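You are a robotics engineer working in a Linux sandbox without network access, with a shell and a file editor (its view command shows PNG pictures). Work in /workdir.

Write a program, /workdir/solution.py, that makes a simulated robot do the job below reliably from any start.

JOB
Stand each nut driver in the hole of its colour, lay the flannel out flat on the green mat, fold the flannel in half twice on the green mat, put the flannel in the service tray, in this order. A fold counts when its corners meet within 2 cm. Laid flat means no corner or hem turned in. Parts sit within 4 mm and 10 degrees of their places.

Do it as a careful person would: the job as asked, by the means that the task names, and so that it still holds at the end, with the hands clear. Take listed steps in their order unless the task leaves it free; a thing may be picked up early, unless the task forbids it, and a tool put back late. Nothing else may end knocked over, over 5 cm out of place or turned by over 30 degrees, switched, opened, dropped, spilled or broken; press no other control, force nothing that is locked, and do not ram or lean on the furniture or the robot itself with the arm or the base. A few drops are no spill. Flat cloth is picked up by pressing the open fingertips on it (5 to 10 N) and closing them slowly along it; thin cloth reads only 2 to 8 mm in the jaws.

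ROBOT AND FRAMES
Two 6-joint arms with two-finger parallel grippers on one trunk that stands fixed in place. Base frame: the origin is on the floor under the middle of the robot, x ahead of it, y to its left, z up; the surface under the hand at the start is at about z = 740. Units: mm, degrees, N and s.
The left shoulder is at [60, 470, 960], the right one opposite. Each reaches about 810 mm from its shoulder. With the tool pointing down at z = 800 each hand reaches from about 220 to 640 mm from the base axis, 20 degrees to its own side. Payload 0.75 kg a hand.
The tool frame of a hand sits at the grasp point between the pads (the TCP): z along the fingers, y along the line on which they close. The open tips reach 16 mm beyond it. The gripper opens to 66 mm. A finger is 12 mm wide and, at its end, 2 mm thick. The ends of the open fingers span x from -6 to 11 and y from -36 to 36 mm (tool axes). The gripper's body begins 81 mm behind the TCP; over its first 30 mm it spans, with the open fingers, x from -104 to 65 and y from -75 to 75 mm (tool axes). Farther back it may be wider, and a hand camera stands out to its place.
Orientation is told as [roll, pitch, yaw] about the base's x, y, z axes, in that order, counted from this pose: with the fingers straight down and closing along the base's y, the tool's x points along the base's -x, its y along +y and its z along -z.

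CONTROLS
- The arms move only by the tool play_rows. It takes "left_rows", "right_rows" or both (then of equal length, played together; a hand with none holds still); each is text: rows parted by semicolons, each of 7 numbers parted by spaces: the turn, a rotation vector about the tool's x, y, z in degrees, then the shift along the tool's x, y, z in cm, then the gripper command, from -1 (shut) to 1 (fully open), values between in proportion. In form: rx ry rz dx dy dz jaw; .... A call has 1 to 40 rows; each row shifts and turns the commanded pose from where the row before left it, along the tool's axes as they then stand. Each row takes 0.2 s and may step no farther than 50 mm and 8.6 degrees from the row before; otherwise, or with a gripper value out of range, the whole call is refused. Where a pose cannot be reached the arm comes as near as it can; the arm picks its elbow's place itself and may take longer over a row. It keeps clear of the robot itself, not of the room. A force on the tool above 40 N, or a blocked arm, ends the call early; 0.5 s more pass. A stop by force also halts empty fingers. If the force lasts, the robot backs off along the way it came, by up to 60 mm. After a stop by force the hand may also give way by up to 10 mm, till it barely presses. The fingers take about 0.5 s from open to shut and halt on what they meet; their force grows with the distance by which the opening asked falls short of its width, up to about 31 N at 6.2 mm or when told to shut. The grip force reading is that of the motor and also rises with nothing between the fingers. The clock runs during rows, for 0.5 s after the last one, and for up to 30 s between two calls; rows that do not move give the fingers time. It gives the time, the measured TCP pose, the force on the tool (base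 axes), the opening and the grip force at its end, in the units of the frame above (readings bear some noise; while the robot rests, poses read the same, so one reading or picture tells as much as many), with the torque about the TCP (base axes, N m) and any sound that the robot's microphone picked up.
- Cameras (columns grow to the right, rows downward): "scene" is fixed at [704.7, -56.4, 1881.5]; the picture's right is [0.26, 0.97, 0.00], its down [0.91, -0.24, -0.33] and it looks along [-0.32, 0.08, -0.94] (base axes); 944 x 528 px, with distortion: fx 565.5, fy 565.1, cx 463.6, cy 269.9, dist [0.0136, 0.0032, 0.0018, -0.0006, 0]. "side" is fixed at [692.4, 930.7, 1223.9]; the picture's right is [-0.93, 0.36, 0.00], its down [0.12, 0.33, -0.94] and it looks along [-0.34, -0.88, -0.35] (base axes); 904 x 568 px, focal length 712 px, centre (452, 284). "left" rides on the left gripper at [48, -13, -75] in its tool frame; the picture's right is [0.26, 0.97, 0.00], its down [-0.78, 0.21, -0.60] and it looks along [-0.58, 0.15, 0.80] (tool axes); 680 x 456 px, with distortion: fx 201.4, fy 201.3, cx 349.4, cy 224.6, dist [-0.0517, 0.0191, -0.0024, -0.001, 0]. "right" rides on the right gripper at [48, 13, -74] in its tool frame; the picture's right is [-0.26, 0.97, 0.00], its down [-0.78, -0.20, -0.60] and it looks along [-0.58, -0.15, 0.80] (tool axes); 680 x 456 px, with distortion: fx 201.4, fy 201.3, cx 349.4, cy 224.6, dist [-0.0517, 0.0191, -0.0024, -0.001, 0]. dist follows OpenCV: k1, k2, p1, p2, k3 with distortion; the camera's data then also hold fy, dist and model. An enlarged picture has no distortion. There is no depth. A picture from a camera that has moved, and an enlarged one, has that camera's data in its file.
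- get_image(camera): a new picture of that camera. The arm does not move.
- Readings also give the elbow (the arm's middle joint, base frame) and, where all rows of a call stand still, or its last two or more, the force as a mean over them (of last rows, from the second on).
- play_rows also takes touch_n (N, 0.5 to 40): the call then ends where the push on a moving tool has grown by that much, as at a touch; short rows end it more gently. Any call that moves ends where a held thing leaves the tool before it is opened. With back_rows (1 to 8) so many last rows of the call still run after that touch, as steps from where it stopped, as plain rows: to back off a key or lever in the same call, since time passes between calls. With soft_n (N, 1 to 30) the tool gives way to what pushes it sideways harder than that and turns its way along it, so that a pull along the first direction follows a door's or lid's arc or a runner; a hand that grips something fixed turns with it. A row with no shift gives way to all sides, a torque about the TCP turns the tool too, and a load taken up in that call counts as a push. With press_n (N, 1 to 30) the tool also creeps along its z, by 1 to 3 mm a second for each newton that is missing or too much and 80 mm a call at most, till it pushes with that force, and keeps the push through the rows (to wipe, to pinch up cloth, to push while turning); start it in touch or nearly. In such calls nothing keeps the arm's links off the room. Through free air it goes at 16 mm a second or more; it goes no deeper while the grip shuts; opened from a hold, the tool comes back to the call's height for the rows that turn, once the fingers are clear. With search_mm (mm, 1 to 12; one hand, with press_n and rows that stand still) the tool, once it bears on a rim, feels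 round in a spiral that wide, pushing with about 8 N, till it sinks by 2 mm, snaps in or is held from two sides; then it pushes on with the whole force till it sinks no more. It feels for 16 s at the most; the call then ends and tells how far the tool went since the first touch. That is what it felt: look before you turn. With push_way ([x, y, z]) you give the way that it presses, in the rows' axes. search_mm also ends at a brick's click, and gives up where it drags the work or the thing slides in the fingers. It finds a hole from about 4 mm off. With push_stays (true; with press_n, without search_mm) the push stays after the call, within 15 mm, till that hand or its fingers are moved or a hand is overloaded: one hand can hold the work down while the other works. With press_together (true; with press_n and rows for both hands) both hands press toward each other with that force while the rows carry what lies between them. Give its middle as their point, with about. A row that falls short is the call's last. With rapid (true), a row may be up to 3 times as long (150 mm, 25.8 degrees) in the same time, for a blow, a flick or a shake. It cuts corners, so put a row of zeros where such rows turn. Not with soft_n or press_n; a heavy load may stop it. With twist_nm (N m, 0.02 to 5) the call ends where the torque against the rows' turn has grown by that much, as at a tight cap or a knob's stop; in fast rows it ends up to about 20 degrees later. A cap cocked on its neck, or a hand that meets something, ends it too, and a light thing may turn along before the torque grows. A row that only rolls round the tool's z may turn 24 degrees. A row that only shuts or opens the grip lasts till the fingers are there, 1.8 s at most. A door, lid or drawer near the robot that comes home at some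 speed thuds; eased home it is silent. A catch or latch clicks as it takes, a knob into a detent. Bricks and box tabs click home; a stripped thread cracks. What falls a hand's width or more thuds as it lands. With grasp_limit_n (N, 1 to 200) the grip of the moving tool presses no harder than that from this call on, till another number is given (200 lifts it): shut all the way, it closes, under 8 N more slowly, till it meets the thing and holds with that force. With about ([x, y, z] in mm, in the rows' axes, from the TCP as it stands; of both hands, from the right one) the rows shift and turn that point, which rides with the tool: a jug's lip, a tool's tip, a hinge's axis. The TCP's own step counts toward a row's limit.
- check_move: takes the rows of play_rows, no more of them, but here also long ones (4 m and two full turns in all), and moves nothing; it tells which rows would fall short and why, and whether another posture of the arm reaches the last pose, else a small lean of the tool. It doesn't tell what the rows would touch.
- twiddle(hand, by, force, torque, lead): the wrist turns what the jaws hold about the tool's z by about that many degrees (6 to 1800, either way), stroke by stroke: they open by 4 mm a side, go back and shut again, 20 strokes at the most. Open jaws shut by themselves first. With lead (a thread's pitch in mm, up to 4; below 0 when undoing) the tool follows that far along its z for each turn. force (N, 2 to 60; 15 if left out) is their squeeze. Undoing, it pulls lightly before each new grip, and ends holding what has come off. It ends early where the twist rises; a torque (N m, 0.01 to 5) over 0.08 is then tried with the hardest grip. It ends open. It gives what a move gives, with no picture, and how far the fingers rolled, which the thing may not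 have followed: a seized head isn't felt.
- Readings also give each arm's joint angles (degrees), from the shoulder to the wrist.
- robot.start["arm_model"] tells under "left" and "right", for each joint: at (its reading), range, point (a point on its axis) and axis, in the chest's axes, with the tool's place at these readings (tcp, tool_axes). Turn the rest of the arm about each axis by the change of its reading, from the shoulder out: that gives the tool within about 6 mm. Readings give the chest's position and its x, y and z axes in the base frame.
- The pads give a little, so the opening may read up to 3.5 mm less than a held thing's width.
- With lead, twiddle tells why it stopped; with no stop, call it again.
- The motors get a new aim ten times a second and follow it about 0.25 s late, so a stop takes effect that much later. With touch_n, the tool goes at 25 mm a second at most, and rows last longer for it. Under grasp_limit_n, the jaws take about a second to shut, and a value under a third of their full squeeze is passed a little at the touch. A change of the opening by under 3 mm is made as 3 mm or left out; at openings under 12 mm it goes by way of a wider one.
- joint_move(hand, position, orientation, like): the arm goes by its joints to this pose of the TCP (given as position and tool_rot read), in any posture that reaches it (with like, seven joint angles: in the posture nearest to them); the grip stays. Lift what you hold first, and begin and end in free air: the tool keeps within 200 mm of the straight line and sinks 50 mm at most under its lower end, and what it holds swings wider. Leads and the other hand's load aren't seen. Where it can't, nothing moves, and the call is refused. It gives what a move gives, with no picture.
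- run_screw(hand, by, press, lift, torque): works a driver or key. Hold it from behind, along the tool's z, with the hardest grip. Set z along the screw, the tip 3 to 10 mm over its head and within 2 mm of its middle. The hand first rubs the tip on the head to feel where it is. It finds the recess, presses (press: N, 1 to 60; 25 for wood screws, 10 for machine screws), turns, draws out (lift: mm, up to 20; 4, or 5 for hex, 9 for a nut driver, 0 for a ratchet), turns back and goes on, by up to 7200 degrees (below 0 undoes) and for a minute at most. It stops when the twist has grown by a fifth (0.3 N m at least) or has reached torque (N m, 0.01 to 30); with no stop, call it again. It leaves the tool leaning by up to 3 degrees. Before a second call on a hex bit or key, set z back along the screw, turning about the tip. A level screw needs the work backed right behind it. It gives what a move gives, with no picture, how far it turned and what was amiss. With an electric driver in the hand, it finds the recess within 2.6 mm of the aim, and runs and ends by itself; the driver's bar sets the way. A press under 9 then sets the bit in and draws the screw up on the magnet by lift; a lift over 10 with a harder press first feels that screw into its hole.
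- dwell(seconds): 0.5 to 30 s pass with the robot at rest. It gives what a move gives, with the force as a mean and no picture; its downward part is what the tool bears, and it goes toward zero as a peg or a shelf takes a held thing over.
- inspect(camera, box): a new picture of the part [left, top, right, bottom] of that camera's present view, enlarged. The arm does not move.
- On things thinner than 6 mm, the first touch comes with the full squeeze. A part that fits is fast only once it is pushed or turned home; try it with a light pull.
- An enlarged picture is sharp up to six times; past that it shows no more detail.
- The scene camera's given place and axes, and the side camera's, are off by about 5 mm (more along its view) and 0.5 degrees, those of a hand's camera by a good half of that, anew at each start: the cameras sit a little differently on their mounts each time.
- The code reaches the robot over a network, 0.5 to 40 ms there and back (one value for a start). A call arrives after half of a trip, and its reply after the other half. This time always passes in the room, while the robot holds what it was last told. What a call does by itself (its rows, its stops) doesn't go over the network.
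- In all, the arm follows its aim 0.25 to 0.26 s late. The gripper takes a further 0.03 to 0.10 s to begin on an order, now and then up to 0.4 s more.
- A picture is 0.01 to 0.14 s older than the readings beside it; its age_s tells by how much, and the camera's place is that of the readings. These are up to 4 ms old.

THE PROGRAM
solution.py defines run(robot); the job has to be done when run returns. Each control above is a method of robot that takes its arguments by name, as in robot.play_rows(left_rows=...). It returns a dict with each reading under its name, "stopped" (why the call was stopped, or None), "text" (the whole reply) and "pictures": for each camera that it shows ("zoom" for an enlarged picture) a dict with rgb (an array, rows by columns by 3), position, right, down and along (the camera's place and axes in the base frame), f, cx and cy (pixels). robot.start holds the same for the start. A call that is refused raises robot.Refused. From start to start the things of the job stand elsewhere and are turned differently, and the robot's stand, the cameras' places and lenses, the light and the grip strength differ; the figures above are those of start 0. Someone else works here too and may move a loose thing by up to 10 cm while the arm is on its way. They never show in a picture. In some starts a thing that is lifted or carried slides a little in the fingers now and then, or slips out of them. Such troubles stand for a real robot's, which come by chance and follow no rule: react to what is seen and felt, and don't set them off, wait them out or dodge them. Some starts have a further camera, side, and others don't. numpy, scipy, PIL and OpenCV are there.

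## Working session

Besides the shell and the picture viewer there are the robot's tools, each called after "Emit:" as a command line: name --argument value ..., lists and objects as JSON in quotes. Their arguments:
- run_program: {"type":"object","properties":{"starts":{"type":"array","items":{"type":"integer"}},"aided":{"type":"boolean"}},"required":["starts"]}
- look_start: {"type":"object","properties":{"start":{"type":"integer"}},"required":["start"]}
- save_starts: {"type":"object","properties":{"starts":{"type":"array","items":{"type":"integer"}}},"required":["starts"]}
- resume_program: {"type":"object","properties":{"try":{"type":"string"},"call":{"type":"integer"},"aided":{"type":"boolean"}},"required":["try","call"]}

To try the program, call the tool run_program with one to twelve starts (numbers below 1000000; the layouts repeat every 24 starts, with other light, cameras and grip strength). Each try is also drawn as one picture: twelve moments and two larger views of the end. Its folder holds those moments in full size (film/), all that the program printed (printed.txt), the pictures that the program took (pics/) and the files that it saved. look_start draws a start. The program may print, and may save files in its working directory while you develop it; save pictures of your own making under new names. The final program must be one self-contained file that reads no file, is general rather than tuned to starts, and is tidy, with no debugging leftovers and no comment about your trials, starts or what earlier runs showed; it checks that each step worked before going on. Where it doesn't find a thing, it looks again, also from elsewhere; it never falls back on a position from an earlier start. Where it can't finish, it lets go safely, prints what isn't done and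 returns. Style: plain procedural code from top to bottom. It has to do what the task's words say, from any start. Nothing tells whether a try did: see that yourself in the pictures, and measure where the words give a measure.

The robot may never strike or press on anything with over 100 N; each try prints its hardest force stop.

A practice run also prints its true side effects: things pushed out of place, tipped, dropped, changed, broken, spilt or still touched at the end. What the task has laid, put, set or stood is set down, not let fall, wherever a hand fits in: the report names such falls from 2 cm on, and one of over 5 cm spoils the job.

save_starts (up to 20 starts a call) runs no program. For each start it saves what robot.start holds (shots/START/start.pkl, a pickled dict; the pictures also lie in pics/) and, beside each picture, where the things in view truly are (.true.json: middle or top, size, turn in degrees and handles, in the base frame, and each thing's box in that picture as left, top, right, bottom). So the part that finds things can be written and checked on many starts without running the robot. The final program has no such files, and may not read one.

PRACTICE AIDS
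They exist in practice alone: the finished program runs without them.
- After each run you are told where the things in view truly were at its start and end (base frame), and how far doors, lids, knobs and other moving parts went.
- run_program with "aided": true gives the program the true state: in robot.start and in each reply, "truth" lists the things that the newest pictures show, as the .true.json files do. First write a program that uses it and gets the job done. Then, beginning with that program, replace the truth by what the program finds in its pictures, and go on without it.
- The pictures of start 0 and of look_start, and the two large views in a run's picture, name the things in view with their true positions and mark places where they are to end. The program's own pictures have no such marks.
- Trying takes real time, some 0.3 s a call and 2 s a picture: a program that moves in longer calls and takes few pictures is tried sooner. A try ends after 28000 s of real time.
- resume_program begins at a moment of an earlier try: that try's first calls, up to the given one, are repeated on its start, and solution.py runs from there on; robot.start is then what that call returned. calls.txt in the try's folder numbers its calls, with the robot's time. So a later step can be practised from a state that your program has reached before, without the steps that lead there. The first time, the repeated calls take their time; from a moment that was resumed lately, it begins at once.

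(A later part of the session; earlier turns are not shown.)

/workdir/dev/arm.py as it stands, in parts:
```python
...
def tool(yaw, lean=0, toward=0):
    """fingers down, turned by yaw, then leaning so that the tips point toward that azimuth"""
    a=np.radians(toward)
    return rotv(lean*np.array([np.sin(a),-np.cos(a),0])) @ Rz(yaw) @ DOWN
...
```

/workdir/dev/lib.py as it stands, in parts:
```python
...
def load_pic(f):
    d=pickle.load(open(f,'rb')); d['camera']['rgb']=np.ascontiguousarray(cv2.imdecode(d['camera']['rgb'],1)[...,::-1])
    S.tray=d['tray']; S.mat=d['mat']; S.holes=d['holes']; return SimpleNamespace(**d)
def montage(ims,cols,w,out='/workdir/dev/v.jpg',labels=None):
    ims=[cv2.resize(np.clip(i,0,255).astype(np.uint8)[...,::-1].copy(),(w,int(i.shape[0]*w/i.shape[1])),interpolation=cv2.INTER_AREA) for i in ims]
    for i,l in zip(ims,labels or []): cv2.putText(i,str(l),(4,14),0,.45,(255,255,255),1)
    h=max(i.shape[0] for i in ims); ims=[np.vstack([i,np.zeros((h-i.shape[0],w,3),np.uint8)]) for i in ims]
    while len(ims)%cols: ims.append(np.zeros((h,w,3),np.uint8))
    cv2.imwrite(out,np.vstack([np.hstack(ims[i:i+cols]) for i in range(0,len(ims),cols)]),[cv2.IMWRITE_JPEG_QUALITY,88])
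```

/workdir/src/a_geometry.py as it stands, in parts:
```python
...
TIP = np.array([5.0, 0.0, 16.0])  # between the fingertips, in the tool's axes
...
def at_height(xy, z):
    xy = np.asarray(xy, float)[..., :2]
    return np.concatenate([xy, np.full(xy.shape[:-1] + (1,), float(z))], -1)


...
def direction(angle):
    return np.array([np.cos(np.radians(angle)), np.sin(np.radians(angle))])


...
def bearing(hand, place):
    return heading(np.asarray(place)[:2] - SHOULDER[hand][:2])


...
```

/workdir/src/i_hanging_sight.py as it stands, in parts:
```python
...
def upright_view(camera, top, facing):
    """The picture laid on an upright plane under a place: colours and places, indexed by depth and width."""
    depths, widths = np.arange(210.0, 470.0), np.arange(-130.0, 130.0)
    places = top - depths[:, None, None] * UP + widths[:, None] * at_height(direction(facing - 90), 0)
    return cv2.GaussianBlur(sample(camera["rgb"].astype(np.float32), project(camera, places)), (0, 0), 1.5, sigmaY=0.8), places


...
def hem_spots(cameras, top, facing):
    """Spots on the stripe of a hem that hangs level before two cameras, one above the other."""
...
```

View /workdir/dev/v.jpg

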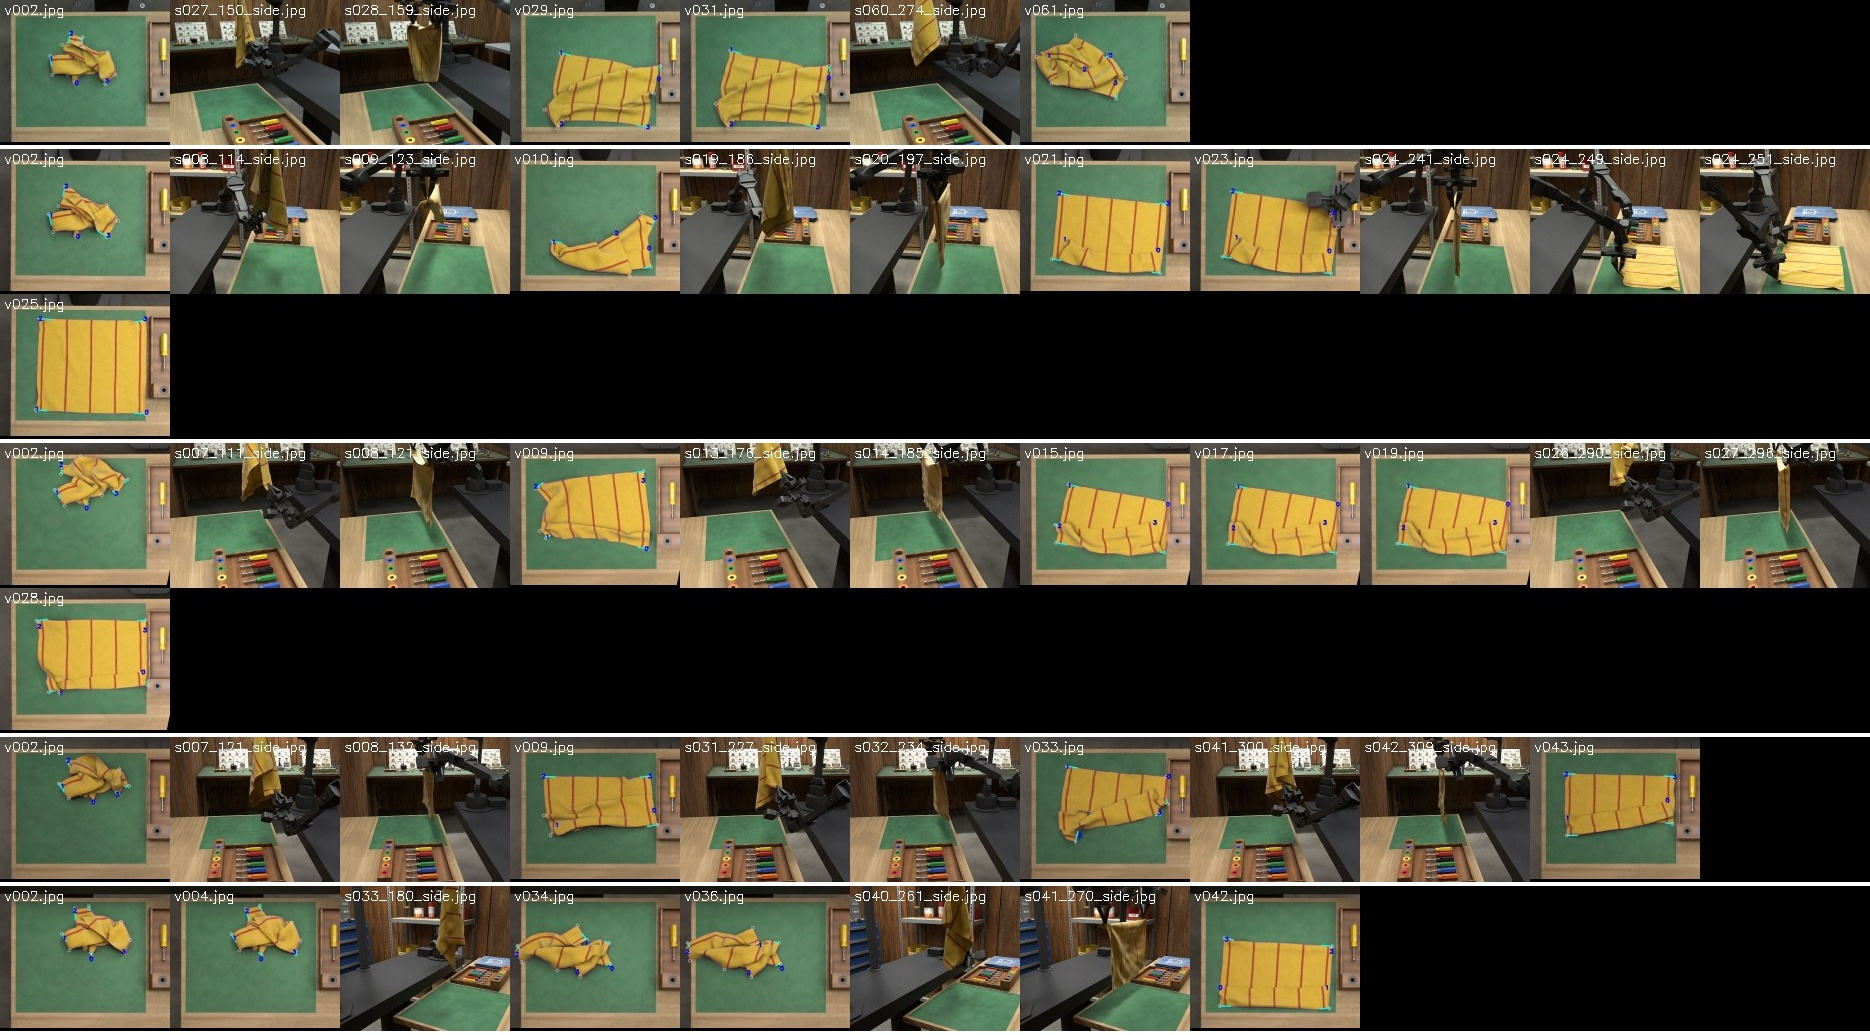

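```bash
cd /workdir
grep -h -A1 "short\|stopped\|refused" runs/031_start{0,3}/log.txt | cut -c1-420 | head -8; grep -h "^flat?" runs/031_start3/log.txt | tail -1; cat > dev/t23.py <<'E'
exec(open('/workdir/dev/t21.py').read().split("def pairs")[0])
ims=[]
for run,a,b in eval(sys.argv[1]):
    ds=[load_pic(f) for f in sorted(glob.glob(f'/workdir/runs/{run}/c*_left.pkl')) if a<=int(f.split('/')[-1][1:4])<=b]
    for d0,d1 in zip(ds,ds[1:]):
        if abs(d0.camera['position'][2]-d1.camera['position'][2])<30: continue
        lo,hi=sorted((d0,d1),key=lambda d:d.camera['position'][2])
        top=lo.tool['right'][0]+lo.tool['right'][1]@TIP; facing=bearing('left',top)
        spots=hem_spots([lo.camera,hi.camera],top,facing)
        im,pl=upright_view(lo.camera,top,facing); im=np.ascontiguousarray(im)
        n=at_height(direction(facing),0); eye=lo.camera['position']
        for p in spots:
            v=p.place-eye; hit=eye+v*((top-eye)@n)/(v@n); px=(int(130+(hit-top)[:2]@direction(facing-90)),int(top[2]-210-hit[2]))
            cv2.circle(im,px,1,(0,0,255) if p.slope>=22 else (255,255,255) if abs(p.slant)>=35 else (255,0,255) if p.contrast<=0.4 or not 285<p.depth<395 else (0,255,255) if p.slope>=12 else (0,255,0),-1)
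        ims.append(im)
montage(ims,14,135)
E
python3 dev/t23.py "[('031_start14',5,33),('031_start0',32,60),('031_start0',3,26),('031_start10',10,30)]"
```

```text
[ 213  152.6] n20  | l [ 355.6  -33.2 1095.8] e[   6.5 -100.1  -34.2] q[ -60    6  102   23   -2 -112] F[ 2  1 -4] w1.7 g32 | r [ 356.6 -240.  1283.2] e[  5.9 -17.  153.2] q[ 34   3  39   6 112  89] F[ -6  -3 -12] w1.7 g31 fell short
      TEXT left hand out of reach, approached as far as the arm can: row 10 (row 10: the arm can't take that pose from this posture; short by 7.0 mm and 5.0 degrees) left joints allow a turn about the tool's z of: [330.0, -80.0] right joints allow a turn about the tool's z of: [80.0, -260.0]
[ 216  153.8] n0 {'joints': 1} | l [ 352.1  -27.1 1100. ] e[  3. -94. -30.] q[-60   5  99   6   7 -95] F[ 1  0 -5] w1.7 g31 
--
[ 158  116.6] n21  | l [ 400.6    4.2 1090. ] e[  -2.6 -112.1  -40. ] q[ -53    6  104   26   -2 -111] F[ 2  0 -4] w1.6 g33 | r [ 419.4 -197.9 1291.9] e[ 18.  -24.2 161.9] q[ 36   6  41   3  92 115] F[ 8  7 10] w1.9 g34 fell short
      TEXT left hand out of reach, approached as far as the arm can: row 10 (row 10: the arm can't take that pose from this posture; short by 8.0 mm and 5.0 degrees) left joints allow a turn about the tool's z of: [330.0, -90.0] right joints allow a turn about the tool's z of: [60.0, -290.0]
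[ 161  117.9] n0 {'joints': 1} | l [ 399.2   12.8 1092.9] e[  -3.9 -103.5  -37.1] q[-53   4 102   7   7 -91] F[ 0 -1 -4] w1.6 g33 
--
flat? [ -1.8 -98.    0.9 -83.3] dent 3.1 [ 8.9 10.   8.   7. ] share 0.765
```

View /workdir/dev/v.jpg

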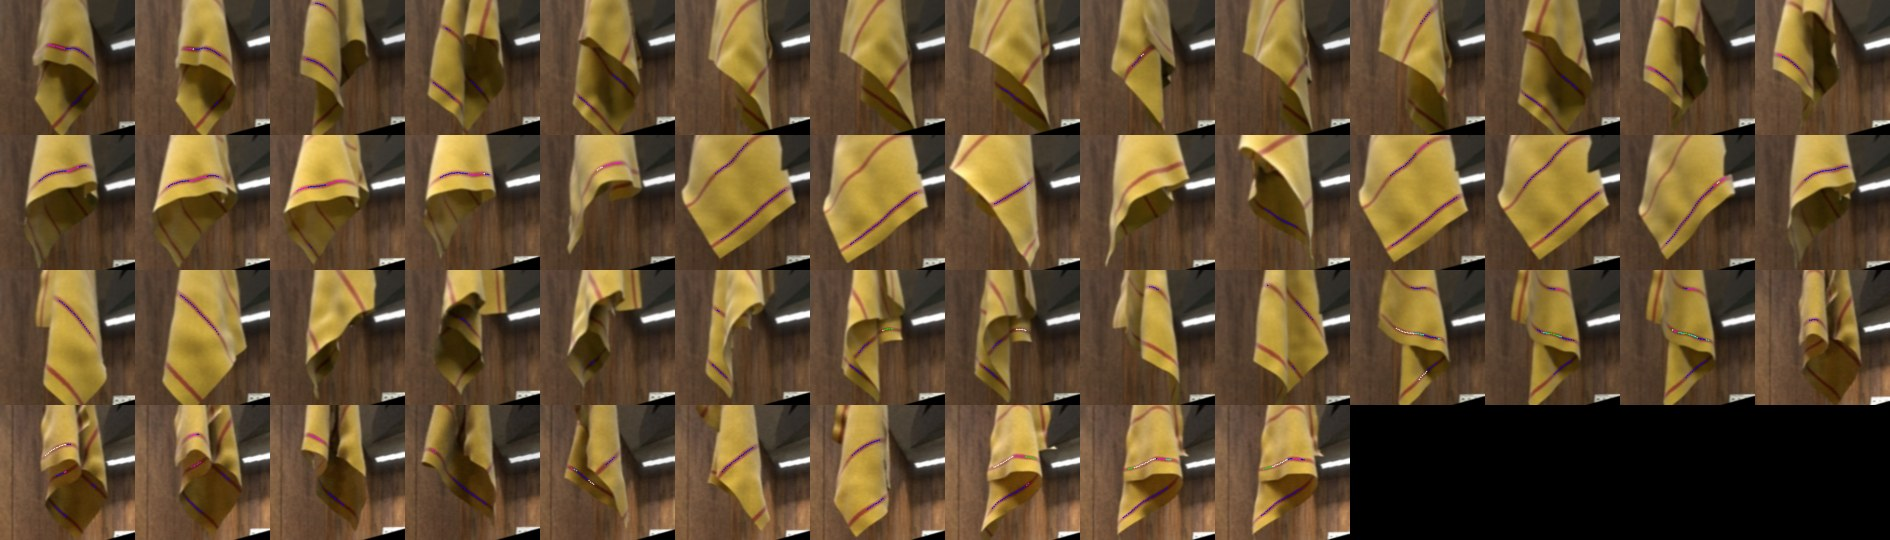

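```bash
cd /workdir; ls; wc -l src/*.py
```

```text
dev
pics
runs
shots
solution.py
src
start0
  192 src/a_geometry.py
  115 src/b_cameras.py
  229 src/c_landmarks.py
  287 src/d_motion.py
   67 src/e_survey.py
  221 src/f_drivers.py
  172 src/g_standing.py
  145 src/h_cloth_sight.py
   66 src/i_hanging_sight.py
  226 src/j_cloth_moves.py
  243 src/k_spreading.py
   53 src/y_dev.py
 2016 total
```

```bash
cd /workdir; cat src/a_geometry.py src/b_cameras.py src/d_motion.py
```

```text
"""Stand six nut drivers in their holes, then spread, fold and stow a flannel.

Units are mm, degrees and N in the robot's base frame. A pose is a pair (position, axes).
"""
import re
import time, pickle  # DEV
from types import SimpleNamespace

import cv2
import numpy as np
from scipy import ndimage
from scipy.optimize import least_squares, linear_sum_assignment
from scipy.spatial.transform import Rotation

HANDS = ("left", "right")
UP = np.array([0.0, 0.0, 1.0])
FINGERS_DOWN = np.diag([-1.0, 1.0, -1.0])

# The arms.
SHOULDER = {"left": np.array([60.0, 470.0, 960.0]), "right": np.array([60.0, -470.0, 960.0])}
JOINT_SIGN = {"left": np.array([-1, 1, 1, -1, 1, -1]), "right": np.ones(6)}
JOINT_LOW = np.array([-170.0, -100.0, 22.0, -171.0, -101.0, -171.0])
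JOINT_HIGH = np.array([170.0, 68.6, 172.0, 171.0, 122.0, 171.0])
UPPER_ARM, FOREARM, WRIST = np.array([59.5, 0.0, 300.0]), 300.0, 199.75
TIP = np.array([5.0, 0.0, 16.0])  # between the fingertips, in the tool's axes
FULLY_OPEN = 66.0

# The workplace. The tray's x runs from its near wall to its rail, from the row of holes.
TABLE_Z = 740.0
MAT_HALF = np.array([200.0, 235.0])
RAIL_Z, TRAY_FLOOR_Z = 798.0, 746.0
TRAY_OUTSIDE = ((-267.0, -165.0), (25.0, 165.0))
TRAY_INSIDE = ((-259.0, -157.0), (-25.0, 157.0))
HOLE_PITCH, RING_RADIUS = 52.0, 16.0

S = SimpleNamespace()  # what the program knows of the robot and the room


class Trouble(Exception):
    """A step could not be carried out."""


# ---------------------------------------------------------------- geometry

def unit(v):
    v = np.asarray(v, float)
    return v / (np.linalg.norm(v, axis=-1, keepdims=True) + 1e-12)


def length(v):
    return np.linalg.norm(v, axis=-1)


def at_height(xy, z):
    xy = np.asarray(xy, float)[..., :2]
    return np.concatenate([xy, np.full(xy.shape[:-1] + (1,), float(z))], -1)


def heading(v):
    return np.degrees(np.arctan2(v[1], v[0]))


def direction(angle):
    return np.array([np.cos(np.radians(angle)), np.sin(np.radians(angle))])


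def across(v):
    return np.array([-v[1], v[0]])


def wrap(angle, period=360.0):
    return (angle + period / 2) % period - period / 2


def turned(vector):
    return cv2.Rodrigues(np.radians(np.asarray(vector, float)))[0]


def turn_of(axes):
    return Rotation.from_matrix(axes).as_rotvec(degrees=True)


def about_z(angle):
    c, s = direction(angle)
    return np.array([[c, -s, 0.0], [s, c, 0.0], [0.0, 0.0, 1.0]])


def about_y(angle):
    c, s = direction(angle)
    return np.array([[c, 0.0, s], [0.0, 1.0, 0.0], [-s, 0.0, c]])


def tool_axes(yaw, lean=0.0):
    """Fingers down and closing across the yaw, their tips leaning toward the yaw."""
    return about_z(yaw) @ about_y(-lean) @ FINGERS_DOWN


def to_frame(frame, xy):
    """Base coordinates into those of a flat frame (x, y, yaw)."""
    return (np.asarray(xy, float)[..., :2] - frame[:2]) @ about_z(frame[2])[:2, :2]


def from_frame(frame, xy):
    return frame[:2] + np.asarray(xy, float)[..., :2] @ about_z(frame[2])[:2, :2].T


def within(frame, box, xy, margin=0.0):
    local = to_frame(frame, xy)
    return np.all((local > np.subtract(box[0], margin)) & (local < np.add(box[1], margin)), -1)


# ---------------------------------------------------------------- kinematics
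# An arm's model holds six offsets of its joints, the shift of its base and the base's tilt.
# Without one, the fitted model is meant; AS_READ gives the pose that the robot reports.

AS_READ = np.zeros(11)
TCP = np.zeros(3)


def arm_chain(hand, q, model=None):
    """The tool's pose, with the axes of the six joints and a point on each."""
    model = S.model[hand] if model is None else model
    q, shoulder = q + model[:6], SHOULDER[hand] + model[6:9]
    waist = turned([model[9], model[10], 0]) @ about_z(q[0])
    fore = waist @ about_y(q[1] + q[2])
    roll = fore @ about_z(q[3])
    axes = roll @ about_y(q[4]) @ about_z(q[5])
    elbow = shoulder + waist @ about_y(q[1]) @ UPPER_ARM
    wrist = elbow + FOREARM * fore[:, 2]
    spins = np.array([waist[:, 2], waist[:, 1], waist[:, 1], fore[:, 2], roll[:, 1], axes[:, 2]])
    return wrist + WRIST * axes[:, 2], axes, spins, np.array([shoulder, shoulder, elbow, wrist, wrist, wrist])


def tool_pose(hand, q, point=TCP, model=None):
    position, axes = arm_chain(hand, q, model)[:2]
    return position + axes @ point, axes


def solve_near(hand, place, axes, near, point=TIP, freedom=8.0, model=None):
    """Joint angles close to `near` that bring a point of the tool to a place.

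    The orientation gives way at the joints' ends and where the wrist is straight.
    """
    low, high = (JOINT_LOW, JOINT_HIGH) if model is None else (JOINT_LOW - 30, JOINT_HIGH + 30)
    q = np.clip(near, low, high)
    for _ in range(25):
        position, now, spins, points = arm_chain(hand, q, model)
        position = position + now @ point
        slope = np.vstack([np.radians(np.cross(spins, position - points).T) * 8, spins.T, np.eye(6) / freedom])
        error = np.r_[(place - position) * 8, turn_of(axes @ now.T), (near - q) / freedom]
        step = np.linalg.lstsq(slope, error, rcond=None)[0]
        stuck = ((q >= high) & (step > 0)) | ((q <= low) & (step < 0))
        if stuck.any():
            step = np.linalg.lstsq(slope * ~stuck, error, rcond=None)[0]
        size = np.abs(step).max()
        q = np.clip(q + step * min(1.0, 12.0 / (size + 1e-9)), low, high)
        if size < 0.01:
            break
    return q


def postures(hand, place, axes, point=TIP, margin=0.0):
    """All joint angles within the joints' ranges that give exactly this pose."""
    model = S.model[hand]
    level = turned([-model[9], -model[10], 0])
    wrist = level @ (place - axes @ (point + WRIST * UP) - SHOULDER[hand] - model[6:9])
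    upper = length(UPPER_ARM)
    cosine = (wrist @ wrist - upper ** 2 - FOREARM ** 2) / (2 * upper * FOREARM)
    if abs(cosine) > 1:
        return []
    bend, crank = np.degrees(np.arccos(cosine)), heading(UPPER_ARM[[2, 0]])
    q1, q3 = heading(wrist), bend + crank
    q2 = heading([wrist[2], length(wrist[:2])]) - heading([upper, 0] + FOREARM * direction(bend)) - crank
    rest = (about_z(q1) @ about_y(q2 + q3)).T @ level @ axes
    q4, q6 = heading(rest[:2, 2]), heading([-rest[2, 0], rest[2, 1]])
    q5 = np.degrees(np.arccos(np.clip(rest[2, 2], -1, 1)))
    found = wrap(np.array([[q1, q2, q3, q4, q5, q6], [q1, q2, q3, q4 + 180, -q5, q6 + 180]]) - model[:6])
    return [q for q in found if np.all((q > JOINT_LOW + margin) & (q < JOINT_HIGH - margin))]


def other_hand(hand):
    return HANDS[1 - HANDS.index(hand)]


def bearing(hand, place):
    return heading(np.asarray(place)[:2] - SHOULDER[hand][:2])


def distance_from(hand, place):
    return length(np.asarray(place)[..., :2] - SHOULDER[hand][:2])


# ---------------------------------------------------------------- cameras

def project(camera, points):
    d = np.asarray(points, float) - camera["position"]
    depth = np.maximum(d @ camera["along"], 1e-3)
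    x, y = d @ camera["right"] / depth, d @ camera["down"] / depth
    k = camera.get("dist")
    if k is not None:
        r2 = np.minimum(x * x + y * y, 9.0)
        gain = 1 + k[0] * r2 + k[1] * r2 ** 2 + k[4] * r2 ** 3
        x, y = (x * gain + 2 * k[2] * x * y + k[3] * (r2 + 2 * x * x),
                y * gain + k[2] * (r2 + 2 * y * y) + 2 * k[3] * x * y)
    return np.stack([camera["cx"] + camera["f"] * x,
                     camera["cy"] + camera.get("fy", camera["f"]) * y], -1)


def sight_lines(camera, pixels):
    lens = np.array([[camera["f"], 0, camera["cx"]],
                     [0, camera.get("fy", camera["f"]), camera["cy"]], [0, 0, 1]])
    dist = np.zeros(5) if camera.get("dist") is None else np.asarray(camera["dist"], float)
    xy = cv2.undistortPointsIter(np.asarray(pixels, float).reshape(-1, 1, 2), lens, dist,
                                 None, None, (3, 30, 1e-6)).reshape(-1, 2)
    return unit(xy[:, :1] * camera["right"] + xy[:, 1:] * camera["down"] + camera["along"])


def meet_level(origin, rays, z):
    """Where sight lines meet a level plane; those that miss it end far away."""
    return origin + rays * ((origin[2] - z) / np.maximum(-rays[..., 2:], 1e-3))


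def in_picture(camera, points, border=2):
    pixels = project(camera, points)
    height, width = camera["rgb"].shape[:2]
    return np.all((pixels > border) & (pixels < np.array([width, height]) - 1 - border), -1)


def sample(image, pixels):
    grid = np.clip(np.asarray(pixels, np.float32), -9, 9999)
    values = cv2.remap(image, grid.reshape(len(grid), -1, 2), None, cv2.INTER_LINEAR)
    return values.reshape(grid.shape[:-1] + image.shape[2:])


def top_view(camera, centre, half, z, cell=1.0):
    """The picture laid on a level plane: colours, places and validity, indexed by x, y."""
    half = np.broadcast_to(half, 2)
    xs, ys = (centre[i] + np.arange(-half[i], half[i] + cell / 2, cell) for i in (0, 1))
    places = at_height(np.stack(np.meshgrid(xs, ys, indexing="ij"), -1), z)
    image = camera["rgb"].astype(np.float32)
    blur = 0.4 * cell * camera["f"] / length(at_height(centre, z) - camera["position"])
    if blur > 0.5:
        image = cv2.GaussianBlur(image, (0, 0), blur)
    return sample(image, project(camera, places)), places[..., :2], in_picture(camera, places)


def tint(rgb):
    """Red and blue against green, on a log scale: free of the brightness."""
    level = np.log(np.asarray(rgb, np.float32) + 8)
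    return np.stack([level[..., 0] - level[..., 1], level[..., 2] - level[..., 1]], -1)


def shifted(camera, rotation, shift):
    moved = dict(camera, position=rotation @ camera["position"] + shift)
    for key in ("right", "down", "along"):
        moved[key] = rotation @ camera[key]
    return moved


def camera_error(name, reading, model, mount):
    """The rigid motion from a camera's given pose to its true one."""
    if name not in HANDS:
        rotation, given = turned(mount[3:]), S.lens[name]["position"]
        return rotation, given + mount[:3] - rotation @ given
    given, given_axes = tool_pose(name, reading, S.lens[name]["position"], AS_READ)
    place, axes = tool_pose(name, reading, S.lens[name]["position"] + mount[:3], model)
    rotation = axes @ turned(mount[3:]) @ given_axes.T
    return rotation, place - rotation @ given


def corrected(name, picture, reading):
    return shifted(picture, *camera_error(name, reading, S.model.get(name), S.mount[name]))


def camera_at(name, q=None):
    """A camera as it truly stands, with its arm at these joint angles."""
    if name not in HANDS:
        return corrected(name, S.lens[name], None)
    place, axes = tool_pose(name, q, TCP, AS_READ)
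    return corrected(name, shifted(S.lens[name], axes, place), q)


def take_picture(name):
    picture = S.robot.get_image(camera=name)["pictures"][name]
    record(name, corrected(name, picture, S.reading.get(name)))  # DEV
    return corrected(name, picture, S.reading.get(name))


def take_close_up(name, points):
    """An enlarged picture that holds these points, as far as the camera sees them."""
    camera = camera_at(name, S.reading.get(name))
    size = np.array(camera["rgb"].shape[1::-1], float)
    pixels = np.clip(project(camera, points), 0, size)
    low, high = pixels.min(0), pixels.max(0)
    half = np.maximum((high - low) / 2, size / 14)
    middle = np.clip((low + high) / 2, half, size - half)
    box = [int(round(v)) for v in np.r_[middle - half, middle + half]]
    reply = S.robot.inspect(camera=name, box=box)
    S.truth = reply.get("truth")  # DEV
    record(name + "z", corrected(name, reply["pictures"]["zoom"], S.reading.get(name)))  # DEV
    return corrected(name, reply["pictures"]["zoom"], S.reading.get(name))


def square_round(centre, half, z):
    return at_height(centre[:2] + half * np.array([[-1, -1], [1, -1], [1, 1], [-1, 1]]), z)


# ---------------------------------------------------------------- moving the arms
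# The joints stick: each comes to rest short of its command. So the command leads the wanted
# angle in the direction of travel, by a lag that is learned on the way.

USUAL_LAG = np.array([[-0.25, -1.0, -0.7, -0.5, -0.35, -0.6], [0.25, 0.3, 0.7, 0.5, 0.35, 0.6]])
GRIPPER_CORNERS = np.array([[5, -36, 16], [5, 36, 16], [65, -45, -81], [65, 45, -81], [0, -75, -81],
                            [0, 75, -81], [-104, -25, -81], [-104, 25, -81], [-55, 0, -70], [0, 0, -40]], float)
TRAVEL_Z = 915.0


def read_pose(reply, hand):
    axes = Rotation.from_euler("xyz", reply[hand + "_tool_rot"], degrees=True).as_matrix() @ FINGERS_DOWN
    return np.array(reply[hand + "_position"], float), axes


def note(reply):
    S.last = reply
    for hand in HANDS:
        rounded = np.delete(reply[hand + "_joint angles"], 2) * JOINT_SIGN[hand]
        S.reading[hand] = solve_near(hand, *read_pose(reply, hand), rounded, TCP, 3.0, AS_READ)


def begin(robot):
    S.robot = robot
    S.model = {hand: np.zeros(11) for hand in HANDS}
    S.mount = {name: np.zeros(6) for name in HANDS + ("scene",)}
    S.reading, S.holes, S.tray, S.standing, S.lying, S.grip = {}, {}, None, set(), {}, {}
    note(robot.start)
    S.goal = dict(S.reading)
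    S.command = {hand: read_pose(robot.start, hand) for hand in HANDS}
    S.lead = {hand: np.zeros(6) for hand in HANDS}
    S.lag = {hand: USUAL_LAG.copy() for hand in HANDS}
    S.opening = {hand: FULLY_OPEN for hand in HANDS}
    S.adrift = {hand: True for hand in HANDS}
    S.lens = {"scene": robot.start["pictures"]["scene"]}
    for hand in HANDS:
        place, axes = S.command[hand]
        S.lens[hand] = shifted(robot.start["pictures"][hand], axes.T, -axes.T @ place)


def width(hand):
    return S.last[hand + "_width"]


def now_at(hand, point=TIP):
    return tool_pose(hand, S.reading[hand], point)


def aimed_at(hand, point=TIP):
    return tool_pose(hand, S.goal[hand], point)


def go_by_joints(hand, q):
    """Command joint angles outright, which needs no straight path; returns whether that worked."""
    place, axes = tool_pose(hand, q, TCP, AS_READ)
    angles = Rotation.from_matrix(axes @ FINGERS_DOWN).as_euler("xyz", degrees=True)
    try:
        note(S.robot.joint_move(hand=hand, position=place.tolist(), orientation=angles.tolist(),
                                like=np.insert(q * JOINT_SIGN[hand], 2, 0.0).tolist()))
    except S.robot.Refused as refusal:
        log("joint move refused", refusal)  # DEV
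        return False
    S.command[hand], S.adrift[hand] = (place, axes), bool(S.last["stopped"])
    report([hand], 0, {"joints": 1}, S.last["stopped"])  # DEV
    return not S.adrift[hand]


def bulge(hand, q):
    """How far the fingertips stray from the straight line when the joints go to these angles."""
    ends = [tool_pose(hand, angles, TIP)[0] for angles in (S.reading[hand], q, (S.reading[hand] + q) / 2)]
    return length(ends[2] - (ends[0] + ends[1]) / 2)


def rows_for(commands, openings):
    """Rows of text, the pose that each leaves commanded and the command that each belongs to."""
    rows, poses, sources = {hand: [] for hand in commands}, {hand: [S.command[hand]] for hand in commands}, []
    for i in range(len(next(iter(commands.values())))):
        aims = {hand: tool_pose(hand, commands[hand][i], TCP, AS_READ) for hand in commands}
        moves = {hand: (aims[hand][0] - poses[hand][-1][0], turn_of(poses[hand][-1][1].T @ aims[hand][1]))
                 for hand in commands}
        parts = max(int(max(length(shift) / 49.5, length(turn) / 8.5)) + 1 for shift, turn in moves.values())
        sources += [i] * parts
        for hand, (shift, turn) in moves.items():
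            for _ in range(parts):
                place, axes = poses[hand][-1]
                jaw = 2 * openings[hand][i] / FULLY_OPEN - 1
                rows[hand].append(" ".join("%.4f" % v for v in (*turn / parts, *axes.T @ shift / parts / 10, jaw)))
                poses[hand].append((place + shift / parts, axes @ turned(turn / parts)))
    return rows, poses, sources


def play(commands, openings, **options):
    """Play commanded joint angles as rows; returns why the robot stopped early, or None."""
    rows, poses, sources = rows_for(commands, openings)
    for first in range(0, len(sources), 40):
        note(S.robot.play_rows(**{hand + "_rows": "; ".join(rows[hand][first:first + 40]) for hand in rows}, **options))
        stopped, short = S.last["stopped"], re.search(r"row (\d+)[^()]*short", S.last["text"])
        for hand in commands:
            S.command[hand] = poses[hand][min(first + 40, len(sources))]
            S.opening[hand] = openings[hand][-1]
        report(commands, len(sources), options, stopped or (short and "fell short"))  # DEV
        if short and not stopped:
            i = sources[first + int(short.group(1)) - 1]
            if all(bulge(hand, commands[hand][i]) < 15 and go_by_joints(hand, commands[hand][i]) for hand in commands):
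                rest = [{hand: values[hand][i + 1:] for hand in commands} for values in (commands, openings)]
                return play(*rest, **options)
            stopped = "out of reach"
        if stopped or "press_n" in options:
            for hand in commands:
                axes = S.command[hand][1]
                S.goal[hand] = S.reading[hand]
                place, read_axes = tool_pose(hand, S.goal[hand] + S.lead[hand], TCP, AS_READ)
                S.command[hand] = (place, axes if length(turn_of(axes.T @ read_axes)) < 3 else read_axes)
                S.adrift[hand] = True
        if stopped:
            return stopped
    return None


def follow(paths, opening=None, **options):
    """Move through joint angles, one row each, the hands together."""
    count = max(len(path) for path in paths.values())
    commands, openings = {}, {}
    for hand, path in paths.items():
        commands[hand] = []
        for q in list(path) + [path[-1]] * (count - len(path)):
            if np.abs(q - S.goal[hand]).max() > 1e-6:
                S.lead[hand] = np.clip(S.lead[hand] + 8 * (q - S.goal[hand]), *S.lag[hand])
            S.goal[hand] = q
            commands[hand].append(q + S.lead[hand])
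        openings[hand] = np.broadcast_to(S.opening[hand] if opening is None else opening, count)
    return play(commands, openings, **options)


def anchor(hand):
    """In free air, set the command afresh after a stop has left it unknown."""
    q = S.reading[hand]
    if S.adrift[hand] and go_by_joints(hand, q + S.lead[hand]):
        S.goal[hand] = q


def settle(hands, tolerance=2.0, point=TIP):
    """In free air, nudge the joints that are off until the tool has come to where it is wanted."""
    for turn in range(4):
        commands = {}
        for hand in hands:
            if np.abs(S.goal[hand] - S.reading[hand]).max() > 3:
                S.goal[hand] = solve_near(hand, *aimed_at(hand, point), S.reading[hand], point)
            miss, lead, lag = S.goal[hand] - S.reading[hand], S.lead[hand], S.lag[hand]
            pushing = np.array([lead <= lag[0] + 1e-6, lead >= lag[1] - 1e-6])
            if turn == 0 and not S.adrift[hand]:
                lag[:] = np.sort(np.clip(lag + 0.4 * miss * pushing, USUAL_LAG - 1.2, USUAL_LAG + 1.2), 0)
            place = now_at(hand, point)[0]
            if length(place - aimed_at(hand, point)[0]) > tolerance:
                _, _, spins, points = arm_chain(hand, S.reading[hand])
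                matters = np.radians(np.abs(miss)) * length(np.cross(spins, place - points)) > 0.4 * tolerance
                middle, half = lag.mean(0), 0.4 * (lag[1] - lag[0])
                nudged = np.where(miss > 0, np.maximum(lead + 0.8 * miss, middle + half),
                                  np.minimum(lead + 0.8 * miss, middle - half))
                S.lead[hand] = np.where(matters, nudged, lead)
                if matters.any():
                    commands[hand] = [S.goal[hand] + S.lead[hand]]
        if not commands or play(commands, {hand: [S.opening[hand]] for hand in commands}):
            return


def line(hand, start, place, axes=None, point=TIP, step=36.0, count=None):
    """Joint angles along a straight line from those at `start`."""
    from_place, from_axes = tool_pose(hand, start, point)
    turn = np.zeros(3) if axes is None else turn_of(from_axes.T @ axes)
    count = count or int(max(length(place - from_place) / step, length(turn) / 6.5)) + 1
    path = [start]
    for share in np.arange(1, count + 1) / count:
        aim = from_place + share * (place - from_place)
        path.append(solve_near(hand, aim, from_axes @ turned(share * turn), path[-1], point))
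    return path[1:]


def move(hand, place, axes=None, point=TIP, step=36.0, opening=None, **options):
    return follow({hand: line(hand, S.goal[hand], place, axes, point, step)}, opening, **options)


def headroom(hand, q, load=(), ground=830.0):
    """How far the gripper and its load are above the ground and the things that stand on it."""
    place, axes = tool_pose(hand, q)
    points = place + np.vstack([GRIPPER_CORNERS, *load]) @ axes.T
    tops = np.where(points[:, 0] < 181, 864.0, ground)
    if S.holes:
        tops[within(S.tray, TRAY_OUTSIDE, points, 60 if ground > 785 else 0)] = 778.0 if ground > 730 else 765.0
        tops[within(S.tray, ((-25, -165), (25, 165)), points, 15)] = RAIL_Z + 8
        for colour in S.standing:
            tops[length(points[:, :2] - S.holes[colour]) < 42] = 888.0
    return (points[:, 2] - tops).min()


def arms_apart(hand, q):
    """The width of the widest upright gap between this arm and the other one as it stands."""
    ways, spread = direction(np.arange(0, 360, 10.0)), []
    for arm, angles in ((hand, q), (other_hand(hand), S.reading[other_hand(hand)])):
        place, axes, _, joints = arm_chain(arm, angles)
        spread.append(((place + GRIPPER_CORNERS @ axes.T)[:, :2] @ ways, joints[:, :2] @ ways))
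    return np.max(np.minimum(spread[0][0].min(0), spread[0][1].min(0) - 45) - np.maximum(spread[1][0].max(0), spread[1][1].max(0) + 45))


def swing(hand, start, end, load=(), spare=20.0, step=40.0):
    """Joint angles from one posture to another, raised where the gripper would come too low."""
    poses = [tool_pose(hand, start + share * (end - start)) for share in np.linspace(0, 1, 13)]
    count = int(12 * max(max(length(b[0] - a[0]) / step, length(turn_of(a[1].T @ b[1])) / 7.0)
                         for a, b in zip(poses, poses[1:]))) + 1
    count = max(count, int(np.abs(end - start).max() / 9) + 1)
    path = start + np.linspace(0, 1, count + 1)[:, None] * (end - start)
    for _ in range(3):
        lack = np.array([max(0.0, spare - headroom(hand, q, load)) for q in path])
        lack[[0, -1]] = 0
        if lack.max() < 2:
            break
        rows = np.arange(len(path))
        lift = np.max(lack[:, None] - 15.0 * np.abs(rows[:, None] - rows), 0).clip(0)
        for i in rows[1:-1]:
            place, axes = tool_pose(hand, path[i])
            path[i] = solve_near(hand, place + lift[i] * UP, axes, path[i], TCP, 1.5)
    return list(path[1:])


def rise(hand, start, z):
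    """Joint angles that take the fingertips straight up to a height, if they are lower."""
    tip = tool_pose(hand, start, TIP)[0]
    return line(hand, start, at_height(tip, z)) if tip[2] < z - 2 else [start]


def travel(hand, end, opening=None, floor=TRAVEL_Z):
    """Take an empty hand up, across and down to a posture."""
    for attempt in range(3):
        up = rise(hand, S.goal[hand], floor + 60 * attempt)
        down = rise(hand, end, floor + 60 * attempt)[::-1]
        if S.adrift[hand]:
            follow({hand: up})
            anchor(hand)
            up = [S.goal[hand]]
        if attempt == 2 and go_by_joints(hand, down[0]):
            S.goal[hand], up = down[0], down[:1]
        stopped = follow({hand: up + swing(hand, up[-1], down[0]) + down[1:] + [end]}, opening)
        if not stopped:
            if np.abs(S.reading[hand] - end).max() > 12 and bulge(hand, end) < 25:
                go_by_joints(hand, end + S.lead[hand])
            return
    raise Trouble("the %s arm was stopped on its way: %s" % (hand, stopped))


def nearest_posture(hand, options):
    return min(options, key=lambda q: np.abs(q - S.goal[hand]).sum())


def set_opening(hands, opening, rows=2, **options):
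    return follow({hand: [S.goal[hand]] * rows for hand in hands}, opening, **options)


def parking(hand, region):
    """A posture near the shoulder in which the hand hides nothing of a region from above."""
    outline = cv2.convexHull(project(camera_at("scene"), region).astype(np.float32))
    for inward in (0, 25, 50, 75):
        yaw = -inward if hand == "left" else inward
        place = at_height(SHOULDER[hand][:2] + 190 * direction(yaw), 990)
        q = nearest_posture(hand, postures(hand, place, tool_axes(yaw)))
        position, axes = tool_pose(hand, q)
        pixels = project(camera_at("scene"), position + GRIPPER_CORNERS @ axes.T)
        if all(cv2.pointPolygonTest(outline, tuple(pixel), True) < -4 for pixel in pixels):
            break
    return q


def park(hands, region):
    for hand in hands:
        q = parking(hand, region)
        if np.abs(q - S.goal[hand]).max() > 3:
            travel(hand, q)


def mat_corners(margin=0.0):
    return at_height(from_frame(S.mat, (MAT_HALF + margin) * np.array([[-1, -1], [1, -1], [1, 1], [-1, 1]])), TABLE_Z)


def tray_corners(margin=0.0):
    (x0, y0), (x1, y1) = np.add(TRAY_OUTSIDE, [[-margin], [margin]])
    return at_height(from_frame(S.tray, [[x0, y0], [x1, y0], [x1, y1], [x0, y1]]), TRAY_FLOOR_Z)
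```

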